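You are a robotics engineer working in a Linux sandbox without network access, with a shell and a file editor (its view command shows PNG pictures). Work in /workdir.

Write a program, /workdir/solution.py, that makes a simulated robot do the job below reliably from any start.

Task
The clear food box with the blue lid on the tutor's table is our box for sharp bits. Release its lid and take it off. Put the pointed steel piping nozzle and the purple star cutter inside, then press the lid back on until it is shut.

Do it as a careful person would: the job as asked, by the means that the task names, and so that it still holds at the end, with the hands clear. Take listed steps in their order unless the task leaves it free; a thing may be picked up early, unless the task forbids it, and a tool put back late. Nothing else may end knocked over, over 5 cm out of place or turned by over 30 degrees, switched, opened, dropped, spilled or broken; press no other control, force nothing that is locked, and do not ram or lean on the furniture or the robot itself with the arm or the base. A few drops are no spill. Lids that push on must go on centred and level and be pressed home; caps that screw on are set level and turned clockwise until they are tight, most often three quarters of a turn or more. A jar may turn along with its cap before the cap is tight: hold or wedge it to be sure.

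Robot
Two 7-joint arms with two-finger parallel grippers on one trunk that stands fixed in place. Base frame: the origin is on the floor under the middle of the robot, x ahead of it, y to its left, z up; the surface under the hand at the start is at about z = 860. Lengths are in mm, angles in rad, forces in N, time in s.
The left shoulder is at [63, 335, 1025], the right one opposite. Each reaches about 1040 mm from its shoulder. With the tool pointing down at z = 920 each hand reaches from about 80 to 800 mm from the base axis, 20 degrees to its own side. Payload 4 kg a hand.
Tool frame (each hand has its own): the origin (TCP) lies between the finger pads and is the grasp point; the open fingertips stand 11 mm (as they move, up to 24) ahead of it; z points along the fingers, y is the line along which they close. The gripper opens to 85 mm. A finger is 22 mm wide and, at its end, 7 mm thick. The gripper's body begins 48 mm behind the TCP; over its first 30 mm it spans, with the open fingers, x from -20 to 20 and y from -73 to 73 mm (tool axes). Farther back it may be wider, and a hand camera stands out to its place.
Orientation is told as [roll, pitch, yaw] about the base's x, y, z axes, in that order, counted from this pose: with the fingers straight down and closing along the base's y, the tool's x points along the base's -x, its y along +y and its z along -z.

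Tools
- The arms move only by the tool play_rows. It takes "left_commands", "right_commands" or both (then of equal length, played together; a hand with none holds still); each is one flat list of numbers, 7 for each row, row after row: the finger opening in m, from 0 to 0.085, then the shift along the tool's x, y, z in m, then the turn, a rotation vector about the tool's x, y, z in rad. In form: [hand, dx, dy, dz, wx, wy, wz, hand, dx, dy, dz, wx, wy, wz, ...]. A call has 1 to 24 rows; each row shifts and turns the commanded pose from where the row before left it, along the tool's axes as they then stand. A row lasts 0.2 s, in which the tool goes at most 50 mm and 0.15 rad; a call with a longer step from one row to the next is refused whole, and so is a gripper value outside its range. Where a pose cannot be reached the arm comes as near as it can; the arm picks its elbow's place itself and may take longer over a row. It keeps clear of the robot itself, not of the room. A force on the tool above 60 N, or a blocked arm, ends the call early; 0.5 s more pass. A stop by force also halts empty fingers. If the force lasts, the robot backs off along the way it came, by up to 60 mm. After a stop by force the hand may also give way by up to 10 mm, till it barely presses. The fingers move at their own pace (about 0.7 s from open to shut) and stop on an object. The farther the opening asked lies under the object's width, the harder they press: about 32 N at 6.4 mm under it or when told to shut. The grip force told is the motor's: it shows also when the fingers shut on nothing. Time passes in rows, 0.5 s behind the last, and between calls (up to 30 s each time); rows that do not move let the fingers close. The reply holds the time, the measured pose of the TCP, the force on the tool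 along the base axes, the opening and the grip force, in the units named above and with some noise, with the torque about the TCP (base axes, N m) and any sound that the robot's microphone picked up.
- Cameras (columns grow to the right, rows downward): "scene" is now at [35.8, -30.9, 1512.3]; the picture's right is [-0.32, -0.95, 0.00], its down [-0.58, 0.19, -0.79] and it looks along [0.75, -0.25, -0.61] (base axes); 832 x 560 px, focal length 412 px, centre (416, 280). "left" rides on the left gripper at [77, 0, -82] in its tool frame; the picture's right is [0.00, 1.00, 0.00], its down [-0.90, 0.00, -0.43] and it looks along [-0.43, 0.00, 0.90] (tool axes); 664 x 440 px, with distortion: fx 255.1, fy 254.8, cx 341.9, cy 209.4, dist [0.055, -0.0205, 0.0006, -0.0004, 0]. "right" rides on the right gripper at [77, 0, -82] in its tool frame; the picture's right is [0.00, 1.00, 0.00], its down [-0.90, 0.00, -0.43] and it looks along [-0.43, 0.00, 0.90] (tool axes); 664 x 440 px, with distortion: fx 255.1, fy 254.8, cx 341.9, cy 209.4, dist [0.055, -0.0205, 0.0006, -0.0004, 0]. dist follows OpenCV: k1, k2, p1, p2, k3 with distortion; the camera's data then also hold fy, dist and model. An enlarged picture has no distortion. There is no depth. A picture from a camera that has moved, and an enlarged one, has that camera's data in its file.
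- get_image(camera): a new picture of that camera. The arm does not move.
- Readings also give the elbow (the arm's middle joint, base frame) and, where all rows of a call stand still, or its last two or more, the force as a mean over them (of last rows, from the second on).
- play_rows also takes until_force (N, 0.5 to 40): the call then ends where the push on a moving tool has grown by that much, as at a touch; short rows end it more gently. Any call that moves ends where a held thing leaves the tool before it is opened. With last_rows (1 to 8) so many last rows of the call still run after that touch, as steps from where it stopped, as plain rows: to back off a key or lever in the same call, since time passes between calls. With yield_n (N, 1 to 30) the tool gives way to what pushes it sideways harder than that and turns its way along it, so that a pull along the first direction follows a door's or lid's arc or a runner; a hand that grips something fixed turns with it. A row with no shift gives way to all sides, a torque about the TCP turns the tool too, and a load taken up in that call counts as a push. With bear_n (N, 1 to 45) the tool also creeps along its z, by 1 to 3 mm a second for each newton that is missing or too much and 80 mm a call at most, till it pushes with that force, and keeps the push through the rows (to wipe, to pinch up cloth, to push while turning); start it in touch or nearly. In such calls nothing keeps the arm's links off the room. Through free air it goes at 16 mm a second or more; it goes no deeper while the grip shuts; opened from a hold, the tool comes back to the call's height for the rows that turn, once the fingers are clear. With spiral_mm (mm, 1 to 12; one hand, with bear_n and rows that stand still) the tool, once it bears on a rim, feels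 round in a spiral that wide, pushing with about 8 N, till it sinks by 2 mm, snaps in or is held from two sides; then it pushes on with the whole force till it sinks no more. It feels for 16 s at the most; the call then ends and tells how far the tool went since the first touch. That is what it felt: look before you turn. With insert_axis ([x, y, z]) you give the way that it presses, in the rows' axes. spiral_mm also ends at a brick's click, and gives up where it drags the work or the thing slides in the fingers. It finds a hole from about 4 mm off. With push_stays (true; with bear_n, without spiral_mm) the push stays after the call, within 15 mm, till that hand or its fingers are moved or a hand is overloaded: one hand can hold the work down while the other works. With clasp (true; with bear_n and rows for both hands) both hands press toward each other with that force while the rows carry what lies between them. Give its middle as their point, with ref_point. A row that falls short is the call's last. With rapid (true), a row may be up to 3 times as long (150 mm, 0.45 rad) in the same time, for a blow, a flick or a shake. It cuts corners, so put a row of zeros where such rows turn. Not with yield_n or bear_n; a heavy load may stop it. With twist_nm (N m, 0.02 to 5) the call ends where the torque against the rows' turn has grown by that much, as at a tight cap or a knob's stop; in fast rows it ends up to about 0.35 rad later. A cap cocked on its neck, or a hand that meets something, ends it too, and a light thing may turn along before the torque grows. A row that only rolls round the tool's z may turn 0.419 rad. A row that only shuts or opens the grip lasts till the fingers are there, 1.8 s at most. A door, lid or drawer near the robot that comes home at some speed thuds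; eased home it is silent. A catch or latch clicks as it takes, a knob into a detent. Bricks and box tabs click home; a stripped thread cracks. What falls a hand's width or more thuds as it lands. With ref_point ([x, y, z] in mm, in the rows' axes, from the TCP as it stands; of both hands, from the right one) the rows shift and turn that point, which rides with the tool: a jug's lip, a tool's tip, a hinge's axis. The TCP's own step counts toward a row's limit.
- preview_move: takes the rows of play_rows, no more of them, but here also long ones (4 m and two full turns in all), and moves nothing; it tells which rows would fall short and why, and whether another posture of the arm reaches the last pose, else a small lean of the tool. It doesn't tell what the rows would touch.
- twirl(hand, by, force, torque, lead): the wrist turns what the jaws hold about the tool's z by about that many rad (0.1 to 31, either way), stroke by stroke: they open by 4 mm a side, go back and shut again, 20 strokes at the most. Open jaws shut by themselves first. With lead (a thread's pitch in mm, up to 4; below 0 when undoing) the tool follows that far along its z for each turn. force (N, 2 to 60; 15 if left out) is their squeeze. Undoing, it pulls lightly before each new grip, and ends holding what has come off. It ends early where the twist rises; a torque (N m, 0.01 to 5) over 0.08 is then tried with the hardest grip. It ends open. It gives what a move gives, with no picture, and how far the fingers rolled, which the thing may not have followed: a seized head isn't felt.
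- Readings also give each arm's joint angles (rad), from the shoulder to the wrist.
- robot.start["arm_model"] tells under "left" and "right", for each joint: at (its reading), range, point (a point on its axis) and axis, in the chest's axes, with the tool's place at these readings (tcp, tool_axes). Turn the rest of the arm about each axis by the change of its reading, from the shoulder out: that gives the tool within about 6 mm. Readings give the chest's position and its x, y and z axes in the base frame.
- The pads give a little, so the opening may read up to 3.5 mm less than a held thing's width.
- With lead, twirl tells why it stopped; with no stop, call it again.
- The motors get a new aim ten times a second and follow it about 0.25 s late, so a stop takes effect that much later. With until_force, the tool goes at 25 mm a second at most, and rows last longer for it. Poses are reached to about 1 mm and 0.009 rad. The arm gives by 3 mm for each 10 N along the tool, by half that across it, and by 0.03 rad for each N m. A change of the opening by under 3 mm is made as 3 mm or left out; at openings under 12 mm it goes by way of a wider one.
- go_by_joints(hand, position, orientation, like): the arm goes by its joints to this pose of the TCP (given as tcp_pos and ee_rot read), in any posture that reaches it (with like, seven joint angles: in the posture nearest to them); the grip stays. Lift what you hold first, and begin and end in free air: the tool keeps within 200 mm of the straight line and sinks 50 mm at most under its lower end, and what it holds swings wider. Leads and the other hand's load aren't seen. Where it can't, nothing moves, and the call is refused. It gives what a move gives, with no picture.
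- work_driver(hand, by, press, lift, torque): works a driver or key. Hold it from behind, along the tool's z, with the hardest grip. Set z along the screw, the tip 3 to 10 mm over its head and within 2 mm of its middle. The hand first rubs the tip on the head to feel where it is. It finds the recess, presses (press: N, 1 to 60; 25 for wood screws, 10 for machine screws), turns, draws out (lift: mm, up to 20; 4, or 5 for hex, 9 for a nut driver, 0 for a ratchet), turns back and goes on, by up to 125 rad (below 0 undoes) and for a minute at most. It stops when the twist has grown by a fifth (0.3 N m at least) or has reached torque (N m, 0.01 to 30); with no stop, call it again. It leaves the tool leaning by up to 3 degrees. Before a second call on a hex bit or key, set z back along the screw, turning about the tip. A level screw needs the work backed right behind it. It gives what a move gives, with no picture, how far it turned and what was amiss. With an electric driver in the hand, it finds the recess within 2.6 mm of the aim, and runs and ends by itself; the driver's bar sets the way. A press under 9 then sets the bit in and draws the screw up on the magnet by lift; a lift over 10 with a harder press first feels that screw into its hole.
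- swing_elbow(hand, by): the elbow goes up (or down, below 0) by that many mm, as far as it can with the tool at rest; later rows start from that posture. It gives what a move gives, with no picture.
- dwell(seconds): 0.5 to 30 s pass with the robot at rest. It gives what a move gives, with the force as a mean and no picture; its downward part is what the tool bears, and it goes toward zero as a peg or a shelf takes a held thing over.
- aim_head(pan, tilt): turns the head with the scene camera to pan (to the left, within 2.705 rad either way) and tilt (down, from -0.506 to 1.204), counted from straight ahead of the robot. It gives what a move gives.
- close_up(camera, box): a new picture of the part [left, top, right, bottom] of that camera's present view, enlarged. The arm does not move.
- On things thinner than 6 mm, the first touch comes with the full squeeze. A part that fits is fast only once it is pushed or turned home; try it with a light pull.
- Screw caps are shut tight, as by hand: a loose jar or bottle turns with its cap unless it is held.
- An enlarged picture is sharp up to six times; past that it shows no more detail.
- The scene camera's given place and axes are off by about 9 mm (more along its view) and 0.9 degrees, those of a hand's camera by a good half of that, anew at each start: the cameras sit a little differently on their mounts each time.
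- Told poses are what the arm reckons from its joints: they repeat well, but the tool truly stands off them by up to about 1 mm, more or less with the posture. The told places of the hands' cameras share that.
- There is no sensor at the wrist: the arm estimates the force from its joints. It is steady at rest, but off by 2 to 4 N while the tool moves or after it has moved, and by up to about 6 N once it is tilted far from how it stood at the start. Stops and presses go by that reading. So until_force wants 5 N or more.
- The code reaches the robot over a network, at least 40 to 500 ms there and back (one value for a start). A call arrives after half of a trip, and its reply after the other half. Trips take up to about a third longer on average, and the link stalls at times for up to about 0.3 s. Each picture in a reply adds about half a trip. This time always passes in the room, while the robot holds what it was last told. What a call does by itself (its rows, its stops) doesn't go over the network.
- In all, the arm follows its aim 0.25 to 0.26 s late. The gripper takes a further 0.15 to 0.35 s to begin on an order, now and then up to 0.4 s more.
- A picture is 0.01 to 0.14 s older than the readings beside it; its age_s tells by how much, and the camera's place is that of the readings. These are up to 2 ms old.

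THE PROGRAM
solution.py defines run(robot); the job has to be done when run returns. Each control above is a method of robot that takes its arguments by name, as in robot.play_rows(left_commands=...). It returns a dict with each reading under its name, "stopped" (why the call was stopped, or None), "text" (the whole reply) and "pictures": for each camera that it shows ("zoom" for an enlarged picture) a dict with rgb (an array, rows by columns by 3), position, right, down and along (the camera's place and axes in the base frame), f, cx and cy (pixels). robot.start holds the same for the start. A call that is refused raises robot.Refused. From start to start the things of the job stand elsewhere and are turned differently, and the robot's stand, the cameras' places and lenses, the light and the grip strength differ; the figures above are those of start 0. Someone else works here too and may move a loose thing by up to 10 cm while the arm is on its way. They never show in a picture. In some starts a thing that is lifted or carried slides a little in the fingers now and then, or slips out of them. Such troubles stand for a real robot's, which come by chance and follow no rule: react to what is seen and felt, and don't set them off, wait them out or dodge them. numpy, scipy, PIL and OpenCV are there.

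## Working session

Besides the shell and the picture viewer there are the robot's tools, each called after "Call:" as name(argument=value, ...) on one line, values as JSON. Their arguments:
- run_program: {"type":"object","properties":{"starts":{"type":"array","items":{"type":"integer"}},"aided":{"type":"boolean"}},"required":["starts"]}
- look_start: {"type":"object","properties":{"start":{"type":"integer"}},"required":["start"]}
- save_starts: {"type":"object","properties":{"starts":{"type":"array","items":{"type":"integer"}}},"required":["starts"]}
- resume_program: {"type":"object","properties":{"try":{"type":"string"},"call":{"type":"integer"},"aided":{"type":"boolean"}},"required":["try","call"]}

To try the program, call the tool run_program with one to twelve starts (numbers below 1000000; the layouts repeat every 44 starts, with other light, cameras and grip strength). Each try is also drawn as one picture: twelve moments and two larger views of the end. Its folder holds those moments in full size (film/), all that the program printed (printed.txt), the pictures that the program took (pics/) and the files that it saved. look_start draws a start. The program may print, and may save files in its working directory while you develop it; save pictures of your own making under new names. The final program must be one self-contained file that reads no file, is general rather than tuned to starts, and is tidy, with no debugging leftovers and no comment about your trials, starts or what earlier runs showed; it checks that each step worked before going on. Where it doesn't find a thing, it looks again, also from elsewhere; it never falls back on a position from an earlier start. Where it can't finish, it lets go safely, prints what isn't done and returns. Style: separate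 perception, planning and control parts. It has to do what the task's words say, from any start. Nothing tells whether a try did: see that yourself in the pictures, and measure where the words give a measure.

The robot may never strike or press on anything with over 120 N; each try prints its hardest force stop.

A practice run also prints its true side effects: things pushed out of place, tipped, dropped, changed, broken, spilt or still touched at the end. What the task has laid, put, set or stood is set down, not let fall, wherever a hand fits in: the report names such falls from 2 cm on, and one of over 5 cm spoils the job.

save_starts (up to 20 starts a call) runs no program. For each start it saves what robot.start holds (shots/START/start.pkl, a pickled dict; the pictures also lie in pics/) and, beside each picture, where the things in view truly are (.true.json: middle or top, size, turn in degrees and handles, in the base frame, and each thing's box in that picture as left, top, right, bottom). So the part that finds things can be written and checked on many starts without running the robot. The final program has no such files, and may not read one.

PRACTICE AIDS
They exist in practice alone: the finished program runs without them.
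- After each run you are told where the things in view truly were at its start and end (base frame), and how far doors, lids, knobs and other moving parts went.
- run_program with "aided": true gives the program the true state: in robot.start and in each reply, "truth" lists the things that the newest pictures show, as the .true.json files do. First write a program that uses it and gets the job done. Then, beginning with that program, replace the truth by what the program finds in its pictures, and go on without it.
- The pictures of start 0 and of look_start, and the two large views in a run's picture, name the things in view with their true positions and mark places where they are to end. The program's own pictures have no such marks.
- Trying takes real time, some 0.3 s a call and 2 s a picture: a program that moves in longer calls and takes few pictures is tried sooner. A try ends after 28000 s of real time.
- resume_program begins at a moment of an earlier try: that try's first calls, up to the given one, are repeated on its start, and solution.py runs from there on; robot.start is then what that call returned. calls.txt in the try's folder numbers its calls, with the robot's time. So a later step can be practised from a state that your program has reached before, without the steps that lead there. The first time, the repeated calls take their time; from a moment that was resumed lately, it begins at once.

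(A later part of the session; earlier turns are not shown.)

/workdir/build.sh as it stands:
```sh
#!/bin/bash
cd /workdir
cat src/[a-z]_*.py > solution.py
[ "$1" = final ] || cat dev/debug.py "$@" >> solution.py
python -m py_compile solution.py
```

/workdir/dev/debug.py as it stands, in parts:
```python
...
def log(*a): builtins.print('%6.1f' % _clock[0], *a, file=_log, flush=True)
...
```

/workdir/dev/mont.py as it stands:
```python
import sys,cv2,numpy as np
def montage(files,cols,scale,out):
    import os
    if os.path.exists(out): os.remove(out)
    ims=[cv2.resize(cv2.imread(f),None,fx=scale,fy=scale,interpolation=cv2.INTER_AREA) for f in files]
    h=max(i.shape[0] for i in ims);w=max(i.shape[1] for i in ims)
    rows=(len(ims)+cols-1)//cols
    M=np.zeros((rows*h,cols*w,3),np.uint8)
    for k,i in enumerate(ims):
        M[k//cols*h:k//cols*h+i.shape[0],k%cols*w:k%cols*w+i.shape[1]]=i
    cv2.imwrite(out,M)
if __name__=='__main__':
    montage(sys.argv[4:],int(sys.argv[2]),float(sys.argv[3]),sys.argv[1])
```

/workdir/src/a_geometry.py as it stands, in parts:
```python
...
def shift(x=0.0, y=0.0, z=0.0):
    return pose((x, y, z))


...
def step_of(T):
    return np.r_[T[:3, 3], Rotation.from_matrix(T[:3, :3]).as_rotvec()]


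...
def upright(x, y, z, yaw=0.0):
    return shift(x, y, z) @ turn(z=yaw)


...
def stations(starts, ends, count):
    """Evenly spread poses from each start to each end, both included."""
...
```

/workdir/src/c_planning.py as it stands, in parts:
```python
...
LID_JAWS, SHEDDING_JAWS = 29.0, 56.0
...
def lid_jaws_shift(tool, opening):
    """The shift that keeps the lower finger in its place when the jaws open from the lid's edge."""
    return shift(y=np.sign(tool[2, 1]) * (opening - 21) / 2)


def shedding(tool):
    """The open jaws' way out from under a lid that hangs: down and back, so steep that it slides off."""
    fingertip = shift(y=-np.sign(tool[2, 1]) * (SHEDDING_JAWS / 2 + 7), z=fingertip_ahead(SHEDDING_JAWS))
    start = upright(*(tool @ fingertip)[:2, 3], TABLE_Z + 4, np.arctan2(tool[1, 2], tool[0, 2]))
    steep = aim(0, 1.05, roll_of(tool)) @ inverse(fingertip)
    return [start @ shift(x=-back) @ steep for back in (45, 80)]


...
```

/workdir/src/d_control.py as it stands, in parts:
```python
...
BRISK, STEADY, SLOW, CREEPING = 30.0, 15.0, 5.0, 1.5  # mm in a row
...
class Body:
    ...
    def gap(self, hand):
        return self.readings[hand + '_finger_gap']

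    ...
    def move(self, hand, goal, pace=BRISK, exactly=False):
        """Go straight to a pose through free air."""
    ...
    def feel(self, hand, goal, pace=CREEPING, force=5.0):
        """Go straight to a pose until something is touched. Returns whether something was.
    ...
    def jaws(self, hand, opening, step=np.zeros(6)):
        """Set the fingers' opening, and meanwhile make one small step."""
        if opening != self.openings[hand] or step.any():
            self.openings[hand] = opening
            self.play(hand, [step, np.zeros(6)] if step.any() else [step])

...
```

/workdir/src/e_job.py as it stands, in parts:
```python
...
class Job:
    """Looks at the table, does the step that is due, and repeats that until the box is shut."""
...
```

View /tmp/m2.png

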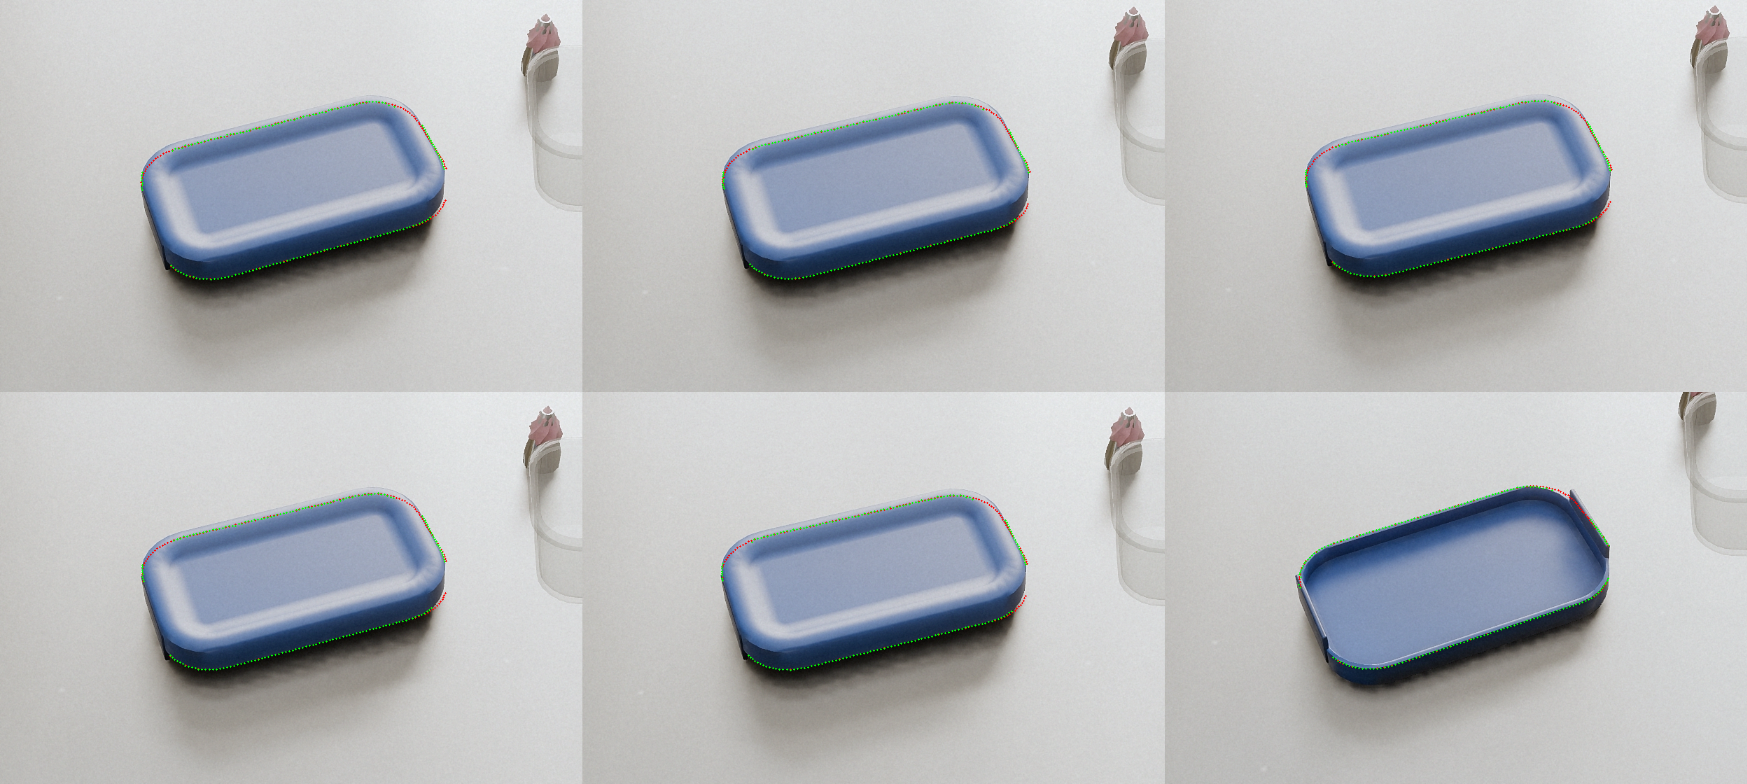

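```bash
cd /workdir && sed -n 1,420p src/c_planning.py
```

```text
# =====================================================================================
# Planning
# =====================================================================================

WIDE_OPEN = 85.0
WRIST_BEHIND_TCP = 309.5
STOWED = np.array([-0.7, 0.1, 0.0, 1.2, 0.0, 1.7, 0.0])
CARRY_Z = 84.0
PINCH_DIP = 0.6
LID_JAWS, SHEDDING_JAWS = 29.0, 56.0
OUTLOOKS = [(0.0, 1.15), (0.0, 0.6), (1.1, 0.8), (-1.1, 0.8)]  # heading and dip; glare differs between them


class Arm:
    """The kinematics of one arm, for many postures at a time."""

    def __init__(self, start, hand):
        model = start['arm_model'][hand]
        chest = pose(start['chest position'], np.array(start['chest axes']).T)
        self.at, self.range = np.array(model['at']), np.array(model['range'])
        self.points = apply(chest, np.array(model['point']))
        axes = np.array(model['axis']) @ chest[:3, :3].T
        self.axes = axes / np.linalg.norm(axes, axis=1, keepdims=True)
        self.cross = np.cross(np.eye(3), self.axes[:, None])
        self.tool = chest @ pose(model['tcp'], np.array(model['tool_axes']).T)
        self.shoulder = np.r_[self.points[0, :2], self.points[1, 2]]

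    def forward(self, postures):
        """The tool's poses, and a point on each joint's axis with that axis."""
        T = np.tile(np.eye(4), (len(postures), 1, 1))
        joint = T.copy()
        points, axes = [], []
        for point, axis, cross, angle in zip(self.points, self.axes, self.cross, (postures - self.at).T):
            points.append(T[:, :3, :3] @ point + T[:, :3, 3])
            axes.append(T[:, :3, :3] @ axis)
            angle = angle[:, None, None]
            joint[:, :3, :3] = np.eye(3) + np.sin(angle) * cross + (1 - np.cos(angle)) * (cross @ cross)
            joint[:, :3, 3] = point - joint[:, :3, :3] @ point
            T = T @ joint
        return T @ self.tool, np.stack(points, 1), np.stack(axes, 1)

    def track(self, postures, goals, rounds, free=np.ones(7)):
        """Least joint motion towards the goals. Returns the postures and which ones got there."""
        for _ in range(rounds):
            tools, points, axes = self.forward(postures)
            turns = Rotation.from_matrix(goals[:, :3, :3] @ tools[:, :3, :3].swapaxes(1, 2)).as_rotvec()
            errors = np.hstack([(goals - tools)[:, :3, 3] / 300, turns])
            slopes = np.concatenate([np.cross(axes, tools[:, None, :3, 3] - points) / 300, axes], 2)
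            slopes *= free[:, None]
            damped = slopes.swapaxes(1, 2) @ slopes + 1e-3 * np.eye(6)
            steps = (slopes @ np.linalg.solve(damped, errors[..., None]))[..., 0]
            postures = postures + steps / np.maximum(1, np.abs(steps).max(1, keepdims=True) / 0.5)
        return postures, np.linalg.norm(errors, axis=1) < 0.01

    def postures_for(self, goals):
        """Six postures for each goal: three places of the elbow, the wrist either way round."""
        toward = wrist_of(goals) - self.shoulder
        seeds = np.tile([0, 0.5, 0, 1.3, 0, 1.1, 0], (len(goals), 3, 1))
        seeds[..., 0] = np.arctan2(toward[:, 1], toward[:, 0])[:, None] * self.axes[0, 2]
        seeds[..., 2] = [-0.5, 0, 0.5]
        seeds, goals = seeds.reshape(-1, 7), np.repeat(goals, 3, 0)
        roll = self.forward(seeds)[0][:, :3, :3].swapaxes(1, 2) @ goals[:, :3, :3]
        seeds[:, 6] = np.arctan2(roll[:, 1, 0] - roll[:, 0, 1], roll[:, 0, 0] + roll[:, 1, 1])
        seeds[:, 6] *= np.sign(self.axes[6] @ self.tool[:3, 2])
        postures = self.track(seeds, goals, 18, free=np.array([1, 1, 0, 1, 1, 1, 1]))[0]
        flipped = postures * [1, 1, 1, 1, 1, -1, 1] + [0, 0, 0, 0, np.pi, 0, np.pi]
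        return (np.stack([postures, flipped], 1).reshape(-1, 6, 7) + np.pi) % (2 * np.pi) - np.pi

    def links(self, postures):
        """Middles of balls that fill the upper arm and the forearm."""
        points = self.forward(postures.reshape(-1, 7))[1]
        share = np.linspace(0, 1, 6)[:, None]
        balls = [points[:, None, a] * (1 - share) + points[:, None, b] * share for a, b in [(2, 3), (3, 5)]]
        return np.concatenate(balls, 1).reshape(*postures.shape[:-1], -1, 3)

    def strain(self, paths):
        """How awkward each path of postures is; endless where it comes to a joint's stop."""
        slack = np.minimum(paths - self.range[:, 0], self.range[:, 1] - paths).min((1, 2))
        wrist_bend = np.abs(paths[..., 5]).min(1)
        travel = np.abs(np.diff(paths, axis=1)).sum((1, 2))
        cost = (2 * np.exp(-slack / 0.15) + 1.5 * np.exp(-wrist_bend / 0.15) + 0.04 * travel
                + 0.2 * np.abs(paths[..., 2]).max(1))
        return np.where(slack > 0.07, cost, np.inf)


def wrist_of(tools):
    return tools[..., :3, 3] - WRIST_BEHIND_TCP * tools[..., :3, 2]


def fingertip_ahead(opening):
    return np.sqrt(57 ** 2 - (opening / 2 - 6) ** 2) - 32.7


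def hand_balls(opening):
    """The gripper, its camera and the wrist, as rows of x, y, z and radius in the tool's frame."""
    half, tip = opening / 2, fingertip_ahead(opening)
    rungs = [(11, half, half + 7, tip), (11, half, half + 7, tip - 7)]
    rungs += [(11 + 3 * (back > 30), half, half + 13.5, tip - back) for back in (12, 19, 26, 33, 40)]
    rungs += [(14, half + 4, half + 23, tip - 45), (19, half + 6, half + 32.5, tip - 50),
              (19, 30, half / 2 + 50, tip / 2 - 60), (19, 30, max(66, half + 28), -70), (19, 30, 58, -92)]
    finger = np.vstack([cuboid([-x, 0, x], [inner, outer], [z]) for x, inner, outer, z in rungs])
    points = np.vstack([finger, finger * [1, -1, 1],
                        filled((-20, 20), (-30, 30), (-92, -48), 22),
                        filled((64, 97), (-14, 14), (-119, -80), 20),
                        filled((-55, -30), (-20, 20), (-126, -87), 25),
                        filled((40, 78), (-46, 46), (-173, -139), 35)])
    wrist = [[0, 0, -z, 42 + 6 * (z > 180)] for z in (125, 160, 200, 240, 280, 310)]
    return np.vstack([np.pad(points, ((0, 0), (0, 1))), wrist])


def body_balls(name, scene):
    """A carried thing, in its own frame."""
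    if name == 'lid':
        points = np.vstack([filled((-70, 70), (-49, 49), (0, 17), 18),
                            filled((-86, 86), (-25, 25), (-10, 10), 22)])
    elif name == 'star':
        points = np.vstack(TIPPED_STAR_SHAPE if name in scene.tipped else STAR_SHAPE)
    elif name in scene.tipped:
        points = np.vstack([cuboid([-14, 8], [-11, 11], [0, 22]), cuboid([30], [-5, 5], [0, 12])])
    else:
        points = np.vstack([rounded_outline(12, 12, 12, z, 2) for z in (0, 25)] + [[0, 0, 46]])
    return np.pad(points, ((0, 0), (0, 1)))


def slab(half_length, half_width, radius, low, high, x=0.0):
    def distance(points):
        side = rounded_distance(points - np.float32([x, 0, 0]), half_length, half_width, radius)
        cap = np.maximum(points[..., 2] - high, low - points[..., 2])
        return np.hypot(np.maximum(side, 0), np.maximum(cap, 0)) + np.minimum(np.maximum(side, cap), 0)
    return distance


def drum(radius, high):
    return slab(radius, radius, radius, -50, high)


def box_walls(points):
    """Distance to everything under the rim that is not the inside of the open box."""
    flare = 6 * np.clip(points[..., 2] / RIM_Z, 0, 1)
    side, cap = flare - rounded_distance(points, 69, 32.5, 17), points[..., 2] - RIM_Z
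    return np.hypot(np.maximum(side, 0), np.maximum(cap, 0)) + np.minimum(np.maximum(side, cap), 0)


def obstacles(scene, other_arm=None):
    """For each thing: its pose, the distance functions of its parts, and the berth it is given."""
    standing = [drum(12, 6), drum(10.5, 18), drum(8.5, 44)]
    nozzle = [slab(23, 12, 8, -50, 24, x=8)] if 'nozzle' in scene.tipped else standing
    star = slab(STAR_RADIUS, 10, 1, -50, 50) if 'star' in scene.tipped else drum(STAR_RADIUS, STAR_HEIGHT)
    things = {
        'table': (scene.table, [lambda points: points[..., 2]], 0),
        'rail': (scene.table, [slab(24, 510, 0, -50, 88, x=-290), slab(50, 135, 0, -50, 34, x=-240),
                               slab(34, 135, 0, -50, 80, x=-256)], 2),
        'trunk': (shift(x=-40), [slab(140, 130, 60, 0, 1700)], 0),
        'cake': (scene.cake, [drum(132, 13), drum(112, 195), drum(80, 270)], 4),
        'cookie': (scene.cookie, [drum(36, 9)], 4),
        'box': (scene.box, [slab(74, 38, 20, -50, 28), slab(81, 45, 25, 28, RIM_Z)], 2),
        'walls': (scene.box, [box_walls], 0),
        'lid': (scene.lid, [slab(86, 49, 27, -10, 17)], 2),
        'star': (scene.star, [star], 2),
        'nozzle': (scene.nozzle, nozzle, 2),
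    }
    if other_arm is not None:
        balls = [lambda points, ball=ball: np.linalg.norm(points - ball[:3], axis=-1) - ball[3]
                 for ball in other_arm]
        things['arm'] = (pose(), balls, 10)
    return {name: entry for name, entry in things.items() if entry[0] is not None}


def obstacles_for(scene, name):
    """What is in the way of a thing that is moved. Bits in the box or under the lid do not hinder the lid."""
    things = obstacles(replace(scene, **{name: None}))
    if name != 'lid':
        return things
    return {other: entry for other, entry in things.items()
            if not (lid_covers(scene, other) or other in SHARP_BITS and over_box(scene, entry[0]))}


def clearances(things, middles, radii):
    """For each thing, the room left between it and each set of balls. middles: sets x balls x 3."""
    rooms = []
    for T, parts, berth in things:
        local = apply(inverse(T).astype(np.float32), middles.astype(np.float32).reshape(-1, 3))
        distance = np.min([part(local) for part in parts], 0).reshape(middles.shape[:2])
        rooms.append((distance - radii).min(1) - berth)
    return np.array(rooms)


def swept(tools, balls):
    """The balls of a body at each of its poses. tools: sets x poses x 4 x 4."""
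    middles = balls[:, :3] @ tools[..., :3, :3].swapaxes(-1, -2) + tools[..., None, :3, 3]
    return middles.reshape(len(tools), -1, 3), np.tile(balls[:, 3], tools.shape[1])


@dataclass
class Leg:
    """One straight stretch of a route; near names the things that the hand is meant to come close to."""
    opening: float
    near: tuple = ()
    steps: int = 2
    loaded: bool = False
    in_box: bool = False


@dataclass
class Plan:
    """A route for one hand, with the arm's posture at each of its poses.

    choice is its number among the routes on offer, grip the tool's pose in the frame of the thing
    taken, spot the pose in which that is to end, and slide the way that it is slid over the table.
    """
    hand: str
    poses: np.ndarray
    postures: np.ndarray
    cost: float
    choice: int
    opening: float
    grip: np.ndarray = None
    spot: np.ndarray = None
    slide: np.ndarray = (0.0, 0.0, 0.0)


@dataclass
class Grips:
    """The ways to take a thing, in its own frame.

    Each way has four tool poses: to look from, close by, gripping, and drawn back after letting
    go. turns are the turns that leave the thing looking the same.
    """
    ways: np.ndarray
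    costs: np.ndarray
    turns: np.ndarray
    opening: float
    width: float
    release: float

    def as_held(self, held):
        """The one way left to a hand that has the thing already, with the tool at held in its frame."""
        way = self.ways[np.abs(self.ways[:, 2, :3, :3] - held[:3, :3]).sum((1, 2)).argmin()]
        ways = np.array([[held, held, held, way[3] @ inverse(way[2]) @ held]])
        return replace(self, ways=ways, costs=np.zeros(1), turns=np.eye(4)[None])


def top_grips(contact, overlap, headings, symmetry, opening, width, tilts, look_rolls=(0.0,)):
    """Grips from above, leaning about the line along which the fingers close."""
    ways, costs = [], []
    for heading, tilt, roll in itertools.product(headings, tilts, look_rolls):
        tool = shift(*contact) @ aim(heading, np.pi / 2 - tilt) @ shift(z=overlap - fingertip_ahead(width))
        fingertip_edge = contact[2] - overlap * np.cos(tilt) - 11 * abs(np.sin(tilt))
        tool = raised(tool, max(0, 1.5 - fingertip_edge))
        ways.append([tool @ shift(z=-100) @ turn(z=roll), tool @ shift(z=-50), tool, raised(tool, CARRY_Z)])
        costs.append(5 * tilt ** 2 - 0.4 * tilt + 3 * abs(np.sin(heading)))
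    turns = np.array([turn(z=k * 2 * np.pi / symmetry) for k in range(symmetry)])
    return Grips(np.array(ways), np.array(costs), turns, opening, width, width + 6)


def pinch_pose(roll):
    """The tool across the lid's long edge: one finger under the skirt, one on the rim."""
    tool = shift(y=-LID_HALF_WIDTH) @ aim(np.pi / 2, PINCH_DIP) @ shift(x=10.3, z=-18.3)
    return tool @ turn(z=roll)


def grips_for(name, scene):
    tilts = np.array([-0.45, -0.3, -0.15, 0, 0.15, 0.25, 0.35, 0.45, 0.55])
    both_ways, stereo = (0, np.pi), (-0.9, 0.9)
    if name == 'star' and name in scene.tipped:
        return top_grips((0, 0, 33), 9, both_ways, 2, 42, STAR_HEIGHT, tilts)
    if name == 'star':
        between_two_tips = (STAR_RADIUS * np.cos(STAR_PITCH), 0, 14)
        return top_grips(between_two_tips, 4.5, both_ways, 5, 70, 52, tilts)
    if name == 'nozzle' and name in scene.tipped:
        headings = [way + askew for way in both_ways for askew in (-0.4, 0, 0.4)]
        return top_grips((0, 0, 10), 5.5, headings, 1, 40, 19, tilts, stereo)
    if name == 'nozzle':
        return top_grips((0, 0, 22), 0, (0,), 18, 38, 15, tilts, stereo)
    ways = []
    for roll in (-np.pi / 2, np.pi / 2):
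        tool = pinch_pose(roll)
        beside = shift(y=-20, z=2) @ tool
        ways.append([beside @ shift(z=-75), beside, tool, beside])
    return Grips(np.array(ways), np.zeros(2), np.array([turn(), turn(z=np.pi)]), 22, 21, 22)


def picking(thing, body, grips):
    """For each turn of a thing and each way to take it, the poses: look, close by, grip, lifted."""
    underside = apply(thing, body[:, :3])[:, 2].min() - body[:, 2].min()
    picks = (thing @ grips.turns)[:, None, None] @ grips.ways[:, :3]
    return np.concatenate([picks, raised(picks[:, :, 2:], TABLE_Z + CARRY_Z - underside)], 2)


def placing(spots, grips, hooked):
    """For each spot and each way to hold a thing, the poses: over the spot, set down, drawn back."""
    places = spots[:, None, None] @ grips.ways[:, [2, 2, 3]]
    places[:, :, 0, 2, 3] += TABLE_Z + CARRY_Z - spots[:, None, 2, 3]
    if hooked:
        places[:, :, :2] = hooking(spots).swapaxes(0, 1)[:, None] @ grips.ways[:, 2:3]
    return places


def transfer_legs(scene, name, grips, to_box):
    """The stretches between the poses of picking and placing, and what each may come near."""
    thing, lid = getattr(scene, name), name == 'lid'
    from_box = ('box',) if lid and not lid_is_parked(scene) and over_box(scene, thing, 60) else ()
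    source = ('table', 'lid') if not lid and over_lid(scene, thing) else ('table', *from_box)
    target = ('table', 'box') if lid and to_box else ('table',)
    in_box = to_box and not lid
    return [Leg(grips.opening, from_box, 2), Leg(grips.opening, source, 3), Leg(grips.width, source, 2),
            Leg(grips.width, steps=8, loaded=True),
            Leg(grips.release, target, 3, loaded=True, in_box=in_box),
            Leg(grips.release, target, 1, in_box=in_box)]


class Planner:
    """Chooses, for each step, a hand and a route that it can reach and that keeps clear."""

    def __init__(self, start, posture_of):
        self.arms = {hand: Arm(start, hand) for hand in HANDS}
        self.posture_of = posture_of
        self.shunned = []

    def aversion(self, tools):
        """A cost for starting from where a step has gone wrong before."""
        costs = np.zeros(len(tools))
        for shunned in self.shunned:
            offsets = (tools - shunned)[:, :3] / [0.4, 0.4, 0.4, 40]
            costs += 2 * np.exp(-(offsets ** 2).sum((1, 2)))
        return costs

    def crowding(self, hand, routes, legs, things, load=None):
        """How tight each route is for the hand and its load; endless if it collides or is too far."""
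        stretch = np.linalg.norm(wrist_of(routes) - self.arms[hand].shoulder, axis=-1)
        costs = np.exp((np.minimum(stretch.max(1), 730) - 722) / 14) + self.aversion(routes[:, 0])
        costs[(stretch.max(1) > 727) | (stretch.min(1) < 275)] = np.inf
        for k, leg in enumerate(legs):
            open_ = np.flatnonzero(np.isfinite(costs))
            if not len(open_):
                break
            tools = stations(routes[open_, k], routes[open_, k + 1], leg.steps)
            skipped = (*leg.near, 'box' if leg.in_box else 'walls')
            around = [entry for name, entry in things.items() if name not in skipped]
            room = clearances(around, *swept(tools, hand_balls(leg.opening)))
            if leg.loaded:
                balls, in_tool = load
                beside = [entry for name, entry in things.items() if name not in (*skipped, 'table')]
                room = np.vstack([room, clearances(beside, *swept(tools @ in_tool[open_, None], balls))])
            costs[open_] += np.where(room.min(0) < 0, np.inf, np.exp(-np.abs(room) / 5).sum(0))
        return costs

    def choose(self, hand, routes, costs, legs, things, load=None, from_here=False):
        """The best route that the arm can follow, or None. The cheap ones are tried first."""
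        arm, now = self.arms[hand], self.posture_of(hand)
        order = np.argsort(costs)[:min(np.isfinite(costs).sum(), 600)]
        around = [things[name] for name in ('table', 'rail', 'trunk', 'cake', 'arm') if name in things]
        for batch in np.split(order, range(60, len(order), 60)):
            batch_load = load and (load[0], load[1][batch])
            totals = costs[batch] + self.crowding(hand, routes[batch], legs, things, batch_load)
            batch, totals = batch[np.isfinite(totals)], totals[np.isfinite(totals)]
            if not len(batch):
                continue
            postures = np.tile(now, (len(batch), 1, 1))
            if not from_here:
                postures = arm.postures_for(routes[batch, 0])
            batch, totals = (np.repeat(values, postures.shape[1]) for values in (batch, totals))
            postures, reached = arm.track(postures.reshape(-1, 7), routes[batch, 0], 3)
            path, marks = [postures], [0]
            for k, leg in enumerate(legs):
                for goals in stations(routes[batch, k], routes[batch, k + 1], 2 * leg.steps).swapaxes(0, 1)[1:]:
                    postures, arrived = arm.track(postures, goals, 3)
                    reached &= arrived
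                    path.append(postures)
                marks.append(len(path) - 1)
            path = np.stack(path, 1)
            room = clearances(around, arm.links(path[:, ::2]).reshape(len(path), -1, 3), 55).min(0)
            totals = totals + arm.strain(path) + np.exp(-np.abs(room) / 20)
            totals += 0.12 * np.abs(path[:, 0] - now).max(1)
            totals[~reached | (room < 0)] = np.inf
            best = totals.argmin()
            if np.isfinite(totals[best]):
                choice = batch[best]
                return Plan(hand, routes[choice], path[best, marks], totals[best], choice, legs[0].opening)
        return None

    def way(self, hand, goal, opening, scene, other_arm=None):
        """Postures through which the empty hand can go by its joints to a goal posture."""
        arm, now = self.arms[hand], self.posture_of(hand)
        things = [entry for name, entry in obstacles(scene, other_arm).items() if name != 'walls']
        up = np.array([0, -1, 0, 0, 0, 0, 0])
        middle = (now + goal) / 2
        options = [[]] + [[middle + lift * up] for lift in (0.15, 0.3, 0.5)]
        options += [[now + lift * up, goal + lift * up] for lift in (0.2, 0.4, 0.6)] + [[STOWED]]
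        rooms = []
        for option in options:
            stops = [now, *option, goal]
            path = np.vstack([np.linspace(a, b, 20) for a, b in zip(stops, stops[1:])])
            room = np.minimum(clearances(things, *swept(arm.forward(path)[0][:, None], hand_balls(opening))),
                              clearances(things, arm.links(path), 55)).min(0)
            if room.min() > min(30, 0.85 * room[0], 0.85 * room[-1], room[0] - 1, room[-1] - 1):
                return stops[1:]
            rooms.append((room.min(), stops[1:]))
        room, stops = max(rooms, key=lambda entry: entry[0])
        return stops if room > 5 else None

    def views(self, scene, target, stances, hands=HANDS, outlook=OUTLOOKS[0]):
        """Poses that point a hand at a target, one for each stance: a distance and a roll."""
        wanted = aim(*outlook)[:3, 2]
        routes, costs = [], []
        for heading, dip in itertools.product(np.radians(np.arange(-180, 180, 15)), (0.6, 0.8, 1.0, 1.15, 1.3)):
            tool = shift(*target) @ aim(heading, dip)
            routes.append([tool @ shift(z=-distance) @ turn(z=roll) for distance, roll in stances])
            costs.append(3 * np.sum((tool[:3, 2] - wanted) ** 2))
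        routes = np.array(routes)
        legs = [Leg(WIDE_OPEN, steps=4)] * len(stances)
        routes, things = np.concatenate([routes, routes[:, -1:]], 1), obstacles(scene)
        for name, (T, parts, berth) in things.items():
            things[name] = T, parts, berth + 20
        return best_of(self.choose(hand, routes, costs + self.crowding(hand, routes, legs, things), legs, things)
                       for hand in hands)

    def hold(self, scene, hand, way=np.zeros(3)):
```

```bash
cd /workdir && sed -n '421,$p' src/c_planning.py; cat src/d_control.py
```

```text
        """The route on which a hand takes the box low down at one end and slides it a way.

        A grip that is far askew bears on the box's rounded corner; it will only do for sliding.
        """
        routes, costs, most = [], [], 4 if way.any() else 2
        for end, askew, dip in itertools.product((0, np.pi), np.arange(-most, most + 1) * 0.04, (0.45, 0.52)):
            fingertips = scene.box @ turn(z=end) @ shift(x=-48, z=16)
            tool = fingertips @ aim(askew, dip) @ shift(z=-fingertip_ahead(77))
            onto = np.array([raised(tool @ shift(z=-85), 35), tool @ shift(z=-65), tool])
            routes.append([*onto, *(shift(*way) @ onto[::-1])])
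            costs.append(15 * abs(askew) + 3 * (dip - 0.45))
        close = ('table', *moving_with(scene, 'box'))
        legs = [Leg(WIDE_OPEN)] + [Leg(WIDE_OPEN, close, 4)] * 4
        return self.choose(hand, np.array(routes), np.array(costs), legs, obstacles(scene))

    def pinch(self, scene, hand, other_arm):
        """The route on which a hand takes the shut lid by its edge and lifts it."""
        seats = scene.lid @ np.array([turn(), turn(), turn(z=np.pi), turn(z=np.pi)])
        grips = np.array([pinch_pose(roll) for roll in (-np.pi / 2, np.pi / 2)] * 2)
        tools = seats @ grips
        routes = np.array([[tool @ shift(z=-80), tool @ shift(z=-45), tool, *(unhooking(seat) @ grip)]
                           for tool, seat, grip in zip(tools, raised(seats, 2), grips)])
        legs = [Leg(60), Leg(40, ('box', 'lid'), 3)] + [Leg(21, ('box', 'lid'), 1)] * 3
        plan = self.choose(hand, routes, np.zeros(len(grips)), legs, obstacles(scene, other_arm))
        return plan and replace(plan, opening=40, grip=grips[plan.choice])

    def arm_balls(self, hand, posture):
        """A coarse body of one arm, for the other one to keep clear of."""
        arm = self.arms[hand]
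        tool = arm.forward(posture[None])[0][0]
        body = np.array([[0, y, z, 22] for y in (-52, 52) for z in (-5, -35, -65)]
                        + [[0, 0, -80, 42], [80, 0, -100, 28], [50, -25, -156, 35], [50, 25, -156, 35]]
                        + [[0, 0, -z, 48] for z in (130, 190, 250)], float)
        body[:, :3] = apply(tool, body[:, :3])
        return np.vstack([body, np.pad(arm.links(posture), ((0, 0), (0, 1)), constant_values=55)])

    def opening(self, scene):
        """The plans of the hand that holds the box and of the one that lifts the lid, or None."""
        pairs = []
        for holder, lifter in (HANDS, HANDS[::-1]):
            hold = self.hold(scene, holder)
            pinch = hold and self.pinch(scene, lifter, self.arm_balls(holder, hold.postures[2]))
            if pinch:
                pairs.append((hold, pinch))
        return min(pairs, key=lambda pair: pair[0].cost + pair[1].cost, default=None)

    def transfer(self, scene, name, spots, spot_costs, to_box=False, hands=HANDS, held=None, snug=False):
        """The route that takes a thing and sets it on one of the spots.

        Its poses: look, close by, grip, lifted, over the spot, set down, drawn back. With held (the
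        tool's pose in the thing's frame) the hand has the thing already and starts where it is.
        With snug the fingers open only just wide enough.
        """
        grips = grips_for(name, scene)
        if snug:
            grips = replace(grips, opening=(grips.opening + grips.width) / 2)
        things, legs = obstacles_for(scene, name), transfer_legs(scene, name, grips, to_box)
        if held is not None:
            grips = grips.as_held(held)
            legs[:3] = [Leg(grips.width, tuple(set(things) - {'trunk'}), 1)] * 3
        body, in_tool = body_balls(name, scene), np.linalg.inv(grips.ways[:, 2])
        picks = picking(getattr(scene, name), body, grips)
        places = placing(spots, grips, hooked=to_box and name == 'lid')
        turning = np.arccos(np.clip((getattr(scene, name) @ grips.turns)[:, :3, 0] @ spots[:, :3, 0].T, -1, 1))
        turning_costs = np.where(turning < 2.8, 0.2 * turning, np.inf)
        letting_go = replace(legs[4], steps=1, loaded=not legs[4].in_box)

        def part_costs(hand, parts, part_legs):
            load = body, np.tile(in_tool, (len(parts), 1, 1))
            flat = parts.reshape(-1, *parts.shape[2:])
            return self.crowding(hand, flat, part_legs, things, load).reshape(parts.shape[:2])

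        def route_of(hand):
            pick_costs = part_costs(hand, picks, legs[:3]) + grips.costs
            if not np.isfinite(pick_costs).any():
                return None
            place_costs = part_costs(hand, places[:, :, 1:], [letting_go]) + spot_costs[:, None]
            costs = pick_costs[:, None] + place_costs + turning_costs[..., None]
            side, spot, way = np.unravel_index(np.argsort(costs, axis=None)[:600], costs.shape)
            routes = np.concatenate([picks[side, way], places[spot, way]], 1)
            plan = self.choose(hand, routes, costs[side, spot, way], legs, things,
                               (body, in_tool[way]), held is not None)
            return plan and replace(plan, opening=LID_JAWS if name == 'lid' else grips.opening,
                                    grip=grips.ways[way[plan.choice], 2], spot=spots[spot[plan.choice]])

        return best_of(map(route_of, hands))

    def to_box(self, scene, name, hands=HANDS, held=None):
        """The route into or onto the box; where the hand does not fit down to the floor, as deep as it does."""
        spots, costs = spots_in_box(scene, name)
        ways = [(0, False)] if name == 'lid' else itertools.product((0, 7, 14, 21, 28), (False, True))
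        return first_of(self.transfer(scene, name, raised(spots, short), costs, True, hands, held, snug)
                        for short, snug in ways)

    def aside(self, scene, name, hands=HANDS, held=None, **wishes):
        """The route that takes a thing to a free place on the table."""
        spots, costs = spots_on_table(scene, name, **wishes)
        return first_of(self.transfer(scene, name, spots, costs, False, hands, held, snug)
                        for snug in (False, True))

    def halfway(self, scene, name):
        """The route to a place on the table from which a thing can be taken on to the box."""
        plan = self.aside(scene, name, near=scene.box)
        return plan and self.to_box(replace(scene, **{name: plan.spot}), name) and plan

    def press(self, scene, way=np.zeros(3)):
        """The route on which shut fingers come down on the lid's middle and slide it a way."""
        routes, costs = [], []
        for heading, tilt in itertools.product(np.radians(range(-180, 180, 20)), np.arange(5) * 0.15):
            middle = shift(*apply(scene.lid, LID_DISH_Z * UP))
            tool = middle @ aim(heading, np.pi / 2 - tilt) @ shift(z=-fingertip_ahead(0))
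            over = raised(tool @ shift(z=-40), 63)
            routes.append([over, raised(tool, 20), raised(tool, -3), shift(*way) @ tool, shift(*way) @ over])
            costs.append(4 * (tilt - 0.15) ** 2)
        legs = [Leg(0)] + [Leg(0, ('lid', 'box', 'table'), 3)] * 3
        plan = best_of(self.choose(hand, np.array(routes), np.array(costs), legs, obstacles(scene))
                       for hand in HANDS)
        return plan and replace(plan, opening=WIDE_OPEN)

    def slide(self, scene, name, route):
        """The route that slides the lid or the box to where a route that is wanted becomes possible."""
        for way in ways_to_slide(scene, name):
            after = replace(scene)
            after.slide(name, way)
            if name == 'lid':
                after.lid = levelled(after.lid, LID_PARKED_Z)
                plan = self.press(scene, way)
            else:
                plan = best_of(self.hold(scene, hand, way) for hand in HANDS)
            if plan and route(after):
                return replace(plan, slide=way)
        return None


def best_of(plans):
    return min(filter(None, plans), key=lambda plan: plan.cost, default=None)


def first_of(plans):
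    return next(filter(None, plans), None)


def roll_of(tool):
    """The quarter turn by which a hand is rolled whose fingers stand one above the other."""
    return -np.sign(tool[2, 1]) * np.pi / 2


def lid_jaws_shift(tool, opening):
    """The shift that keeps the lower finger in its place when the jaws open from the lid's edge."""
    return shift(y=np.sign(tool[2, 1]) * (opening - 21) / 2)


def shedding(tool):
    """The open jaws' way out from under a lid that hangs: down and back, so steep that it slides off."""
    fingertip = shift(y=-np.sign(tool[2, 1]) * (SHEDDING_JAWS / 2 + 7), z=fingertip_ahead(SHEDDING_JAWS))
    start = upright(*(tool @ fingertip)[:2, 3], TABLE_Z + 4, np.arctan2(tool[1, 2], tool[0, 2]))
    steep = aim(0, 1.05, roll_of(tool)) @ inverse(fingertip)
    return [start @ shift(x=-back) @ steep for back in (45, 80)]


def hinged(seat, stages):
    """Poses of the lid near a seat. Each stage: its gripped edge's x, y and z from there, and its turn."""
    return np.array([seat @ shift(x, y - 46, z) @ turn(*angles) @ shift(y=46) for x, y, z, *angles in stages])


def unhooking(lid):
    """The lid's way off the box: far edge up, drawn back until the finger clears the rim, lifted."""
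    seat = upright(*apply(lid, np.array([0, -46, 0])), yaw_of(lid)) @ shift(y=46)
    return hinged(seat, [(0, 1.5, 3, 0.27), (0, -12, 3, 0.27), (0, -12, 31, 0.27)])


def hooking(seat):
    """The lid's way to the box: over it, and with its near edge down in front of the rim."""
    return hinged(seat, [(0, -8, 31, 0.27), (0, -8, 0.3, 0.27)])


def lining_up(seat, side):
    """The lid's way down until one end flap has nudged the box into line, and the seat as it then stands.

    The flaps have too little play to come down past the rim together.
    """
    stages = [(side * x, -8, z, 0.27, side * 0.07) for x, z in [(5, 21), (5, 10), (-5, 10)]]
    return hinged(seat, stages), seat @ shift(x=-side * 4.1)


def seating(seat):
    """The hooked lid's way down: pushed snug, far edge half down, nearly level.

    The lid has next to no play. It keeps pushing the box a little, which centres the box under it.
    """
    return hinged(seat, [(0, -2, 0.3, 0.27), (0, 5, 0.3, 0.27), (0, 6.5, 0.3, 0.14), (0, 10, 0.5, 0.015)])


def under_skirt(lid, tool):
    """The pose in which the open jaws' lower finger lies under the skirt, as low as a table lets it."""
    place = np.sign(apply(inverse(lid), tool[:3, 3])[1]) * (LID_HALF_WIDTH + 3.5)
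    return pose(apply(lid, np.array([0, place, 20.5])), tool[:3, :3])


def spots_in_box(scene, name):
    """The nozzle goes to an end, which leaves the middle to the star and the wider grip on it."""
    if name == 'lid':
        rows = [(0, 0, LID_RESTING_Z, yaw, 0) for yaw in (0, np.pi)]
    elif name == 'star':
        rows = [(x, y, BOX_FLOOR_Z, side * np.pi / 2 + askew, 0) for x in (-24, -16, -12, -7, 0, 7, 12, 16, 24)
                for y in (-5, 0, 5) for side in (-1, 1) for askew in (-0.12, 0, 0.12)]
    else:
        rows = [(end * x, y, BOX_FLOOR_Z, quarter * np.pi / 2 + askew, abs(50 - x) / 8) for end in (-1, 1)
                for x in (30, 36, 41, 46, 50) for y in (-14, 0, 14) for quarter in range(4)
                for askew in (-0.35, 0, 0.35)]
    return np.array([scene.box @ upright(*row[:4]) for row in rows]), np.array([row[4] for row in rows], float)


def spots_on_table(scene, name, near=None, keep_free=None):
    """Free places for a thing; the nearer, and the more room they leave around others, the better."""
    thing = getattr(scene, name)
    reach, z = (75, LID_PARKED_Z) if name == 'lid' else (28, 0.0)
    yaws = np.radians(range(-150, -29, 20) if name == 'lid' else range(0, 360, 45))
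    places = apply(scene.table, plane_grid(TABLE_HALF - reach - 30, 35.0).reshape(-1, 3))
    others = obstacles(replace(scene, **{name: None}))
    rooms = {other: clearances([others[other]], places[:, None] + 10 * UP, reach)[0]
             for other in others if other not in ('table', 'walls')}
    costs = np.linalg.norm(places - (thing if near is None else near)[:3, 3], axis=1) / 200
    for other, room in rooms.items():
        wanted = {'star': 70, 'nozzle': 70, 'box': 45 if name == 'lid' else 80, 'cake': 60}.get(other, 15)
        costs += np.where(room < 5, np.inf, 4 * np.maximum(1 - room / wanted, 0))
    if keep_free is not None:
        low = keep_free[keep_free[:, 2] < TABLE_Z + 70, :2]
        costs[np.linalg.norm(places[:, None, :2] - low, axis=-1).min(1) < reach + 25] = np.inf
    best = np.argsort(costs)[:min(np.isfinite(costs).sum(), 400 // len(yaws))]
    spots = [upright(*place[:2], TABLE_Z + z, yaw) for place in places[best] for yaw in yaws]
    return np.array(spots), np.repeat(costs[best], len(yaws))


def ways_to_slide(scene, name):
    """Short ways that the lid or the box can slide without meeting anything; the best ones first."""
    thing = getattr(scene, name)
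    others = obstacles(replace(scene, **dict.fromkeys(moving_with(scene, name))))
    others = [entry for other, entry in others.items() if other not in ('table', 'walls')]
    ways = np.array([[length * np.cos(angle), length * np.sin(angle), 0]
                     for length in (45, 80, 120) for angle in np.radians(np.arange(0, 360, 22.5))])
    outline = np.vstack([along_polygon(rounded_outline(86, 49, 27, z), 10)[0] for z in (5, 30)])
    paths = apply(levelled(thing, 0), outline) + ways[:, None, None] * np.linspace(0, 1, 9)[:, None, None]
    rooms = clearances(others, paths.reshape(-1, len(outline), 3), 0).reshape(len(others), len(ways), -1)
    free = (rooms > np.minimum(rooms[..., :1], 4) - 1).all((0, 2)) & (rooms[..., -1] > 5).all(0)
    free &= (rounded_distance(apply(inverse(scene.table), paths[:, -1]), *TABLE_HALF, 0) < -5).all(1)
    if name == 'lid' and lid_leans(scene):
        free &= np.abs(ways @ thing[:3, 2]) < 0.25 * np.sin(tilt_of(thing)) * np.linalg.norm(ways, axis=1)
    out_of_easy_reach = np.linalg.norm(thing[:2, 3] + ways[:, :2] - [660, 0], axis=1)
    costs = np.linalg.norm(ways, axis=1) / 100 + out_of_easy_reach / 100 + 3 * np.exp(-rooms[..., -1] / 30).sum(0)
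    return ways[free][costs[free].argsort()]


# =====================================================================================
# Control
# =====================================================================================

BRISK, STEADY, SLOW, CREEPING = 30.0, 15.0, 5.0, 1.5  # mm in a row
ROWS_IN_A_CALL = 24


def steps_between(start, goal, pace):
    distance, angle = apart(start, goal)
    count = int(max(distance / pace, angle / min(0.12, pace / 100))) + 1
    poses = stations(start[None], goal[None], count)[0]
    return [step_of(inverse(here) @ there) for here, there in zip(poses, poses[1:])]


class Body:
    """Moves the robot, and keeps its latest readings and what it has heard."""

    def __init__(self, robot):
        self.robot, self.readings = robot, dict(robot.start)
        self.openings = dict.fromkeys(HANDS, WIDE_OPEN)
        self.sounds = []

    def call(self, control, **arguments):
        try:
            reply = getattr(self.robot, control)(**arguments)
        except self.robot.Refused as refusal:
            raise Trouble(f'{control} was refused ({refusal})') from refusal
        self.readings.update(reply)
        self.sounds += re.findall(r'heard: (\w+)', reply['text'])
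        return reply

    def tool(self, hand):
        axes = Rotation.from_euler('xyz', self.readings[hand + '_ee_rot']).as_matrix() @ FINGERS_DOWN
        return pose(self.readings[hand + '_tcp_pos'], axes)

    def posture(self, hand):
        return np.array(self.readings[hand + '_joint angles'], float)

    def gap(self, hand):
        return self.readings[hand + '_finger_gap']

    def holds(self, hand):
        return self.openings[hand] == 0 and self.gap(hand) > 1

    def play(self, hand, steps, **options):
        """Play steps of the tool. Returns why they were stopped, if they were."""
        for first in range(0, len(steps), ROWS_IN_A_CALL):
            rows = [[self.openings[hand] / 1000, *(step[:3] / 1000), *step[3:]]
                    for step in steps[first:first + ROWS_IN_A_CALL]]
            reply = self.call('play_rows', **{hand + '_commands': np.ravel(rows).tolist()}, **options)
            if reply['stopped'] and 'left the tool' in reply['stopped']:
                self.openings[hand] = max(self.gap(hand), 15)
                raise Trouble(f'the {hand} hand lost what it held')
            if reply['stopped']:
                return reply['stopped']
        return None

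    def move(self, hand, goal, pace=BRISK, exactly=False):
        """Go straight to a pose through free air."""
        for again in (False, True):
            stopped = self.play(hand, steps_between(self.tool(hand), goal, pace))
            if stopped:
                raise Trouble(f'the {hand} hand was stopped ({stopped})')
            distance, angle = apart(self.tool(hand), goal)
            if distance < 10 and angle < 0.06 and (again or not exactly):
                return
        raise Trouble(f'the {hand} hand fell short of its pose')

    def trace(self, hand, poses, pace):
        """Go through several poses without a halt."""
        stretches = map(partial(steps_between, pace=pace), [self.tool(hand), *poses], poses)
        stopped = self.play(hand, list(itertools.chain(*stretches)))
        if stopped:
            raise Trouble(f'the {hand} hand was stopped ({stopped})')

    def feel(self, hand, goal, pace=CREEPING, force=5.0):
        """Go straight to a pose until something is touched. Returns whether something was.

        The force is only an estimate, so a touch counts once a second push gets no farther.
        """
        last = None
        while stopped := self.play(hand, steps_between(self.tool(hand), goal, pace), until_force=force):
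            if 'blocked' in stopped or last is not None and apart(last, self.tool(hand))[0] < 2:
                return True
            last = self.tool(hand)
        return False

    def jaws(self, hand, opening, step=np.zeros(6)):
        """Set the fingers' opening, and meanwhile make one small step."""
        if opening != self.openings[hand] or step.any():
            self.openings[hand] = opening
            self.play(hand, [step, np.zeros(6)] if step.any() else [step])

    def grip(self, hand, width, leeway):
        """Shut the fingers on something of a known width."""
        self.jaws(hand, 0)
        if abs(self.gap(hand) - width) > leeway:
            raise Trouble(f'the {hand} fingers shut to {self.gap(hand):.0f} mm instead of {width:.0f}')

    def swing(self, hand, tool, posture):
        """Go by the joints to a pose, in a given posture."""
        angles = Rotation.from_matrix(tool[:3, :3] @ FINGERS_DOWN).as_euler('xyz')
        reply = self.call('go_by_joints', hand=hand, position=tool[:3, 3].tolist(),
                          orientation=angles.tolist(), like=posture.tolist())
        if reply['stopped']:
            raise Trouble(f'the {hand} arm was stopped ({reply["stopped"]})')

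    def press(self, hand, force):
        """Push straight down until the push has grown to a force."""
        tool = self.tool(hand)
        self.play(hand, steps_between(tool, raised(tool, -64), 2.7), until_force=force)

    def drag(self, hand, way):
        """Go a level way while bearing down on what the fingertips touch."""
        tool = self.tool(hand)
        self.play(hand, [np.zeros(6)] * 3 + steps_between(tool, shift(*way) @ tool, 6.0), bear_n=10.0)
```

```bash
cd /workdir && cat > /tmp/x1.py <<'EOF'
def run(robot):
    job=Job(robot); b=job.body; b.openings['left']=0; b.sounds=['pop']
    def snap(tag):
        log(tag, b.readings['left_tcp_pos'], b.readings['left_ee_rot'], b.gap('left'))
        robot.get_image(camera='left')
    snap('start')
    t=b.tool('left')
    # look from the right hand, from the side
    job.scene.table=upright(525,-0,860)
    b.jaws('left', SHEDDING_JAWS, step_of(lid_jaws_shift(b.tool('left'), SHEDDING_JAWS))); snap('open')
    for tool in shedding(b.tool('left')):
        for k in stations(b.tool('left')[None],tool[None],3)[0][1:]:
            b.feel('left', k, SLOW, 10.0); snap('shed')
    b.move('left', b.tool('left') @ shift(z=-75), STEADY); snap('back')
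EOF
./build.sh /tmp/x1.py
```

```text
(no output)
```

Call:
resume_program(try="085_start7008", call=235)

```text
start 7008: the program ran to its end; ended at 414 s after 17 calls; force stops 0; side effects: none; picture: runs/086_start7008/film.png
truly, at the start (base frame, mm): food box middle [630.0, -172.0, 890.0], turned 90.0 degrees; used piping nozzle middle [722.0, -109.0, 881.0], turned -58.0 degrees; star cookie cutter middle [519.0, -235.0, 870.0], turned -143.0 degrees; plain cookie middle [410.0, -322.0, 864.0], turned 90.0 degrees; left tutor socket switch middle [272.0, 33.0, 931.0], turned to -7.0 degrees (shut -7.0, open 7.0); right tutor socket switch middle [272.0, 77.0, 931.0], turned to -7.0 degrees (shut -7.0, open 7.0); lid middle [630.0, -172.0, 919.0], turned 90.0 degrees
truly, at the end (base frame, mm): food box middle [631.0, -171.0, 890.0], turned 89.0 degrees; used piping nozzle middle [722.0, -109.0, 881.0], turned -58.0 degrees; star cookie cutter middle [519.0, -235.0, 870.0], turned -143.0 degrees; lid middle [571.0, 41.0, 868.0], turned 111.0 degrees; left tutor socket switch middle [272.0, 33.0, 931.0], turned to -7.0 degrees (shut -7.0, open 7.0); right tutor socket switch middle [272.0, 77.0, 931.0], turned to -7.0 degrees (shut -7.0, open 7.0); plain cookie middle [410.0, -322.0, 864.0], turned 90.0 degrees; two-tier marbled cake middle [525.0, 435.0, 991.0], turned 90.0 degrees
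truly, parts that move: left tutor socket switch turns from -7 (shut) to 7 (open) degrees: -7 at the start, -7 to -7 on the way, -7 at the end; right tutor socket switch turns from -7 (shut) to 7 (open) degrees: -7 at the start, -7 to -7 on the way, -7 at the end
```

```bash
cd /workdir && grep -v '#' runs/086_start7008/log.txt; ls runs/086_start7008/pics/*.png; ./py dev/mont.py /tmp/m2.png 4 0.7 $(ls runs/086_start7008/pics/*left.png)
```

```text
   0.0 start [551.8, 24.4, 964.2] [-0.977, 0.007, 1.927] 13.7
 401.2 open [559.8, 28.5, 978.6] [-0.97, 0.003, 1.92] 55.9
 403.3 shed [551.8, 24.1, 950.9] [-0.827, -0.002, 1.918] 55.9
 405.4 shed [542.0, 22.9, 925.3] [-0.668, 0.002, 1.918] 55.9
 407.4 shed [533.6, 18.4, 899.7] [-0.518, 0.0, 1.918] 55.9
 408.9 shed [522.0, 14.8, 899.1] [-0.52, 0.0, 1.916] 55.9
 410.4 shed [512.1, 10.6, 899.2] [-0.52, 0.002, 1.918] 55.9
 411.9 shed [500.2, 7.2, 898.3] [-0.52, 0.0, 1.916] 55.9
 414.0 back [465.1, -6.1, 963.4] [-0.519, 0.002, 1.916] 55.9
runs/086_start7008/pics/274_left.png
runs/086_start7008/pics/276_left.png
runs/086_start7008/pics/278_left.png
runs/086_start7008/pics/280_left.png
runs/086_start7008/pics/282_left.png
runs/086_start7008/pics/284_left.png
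runs/086_start7008/pics/286_left.png
runs/086_start7008/pics/288_left.png
runs/086_start7008/pics/290_left.png
```

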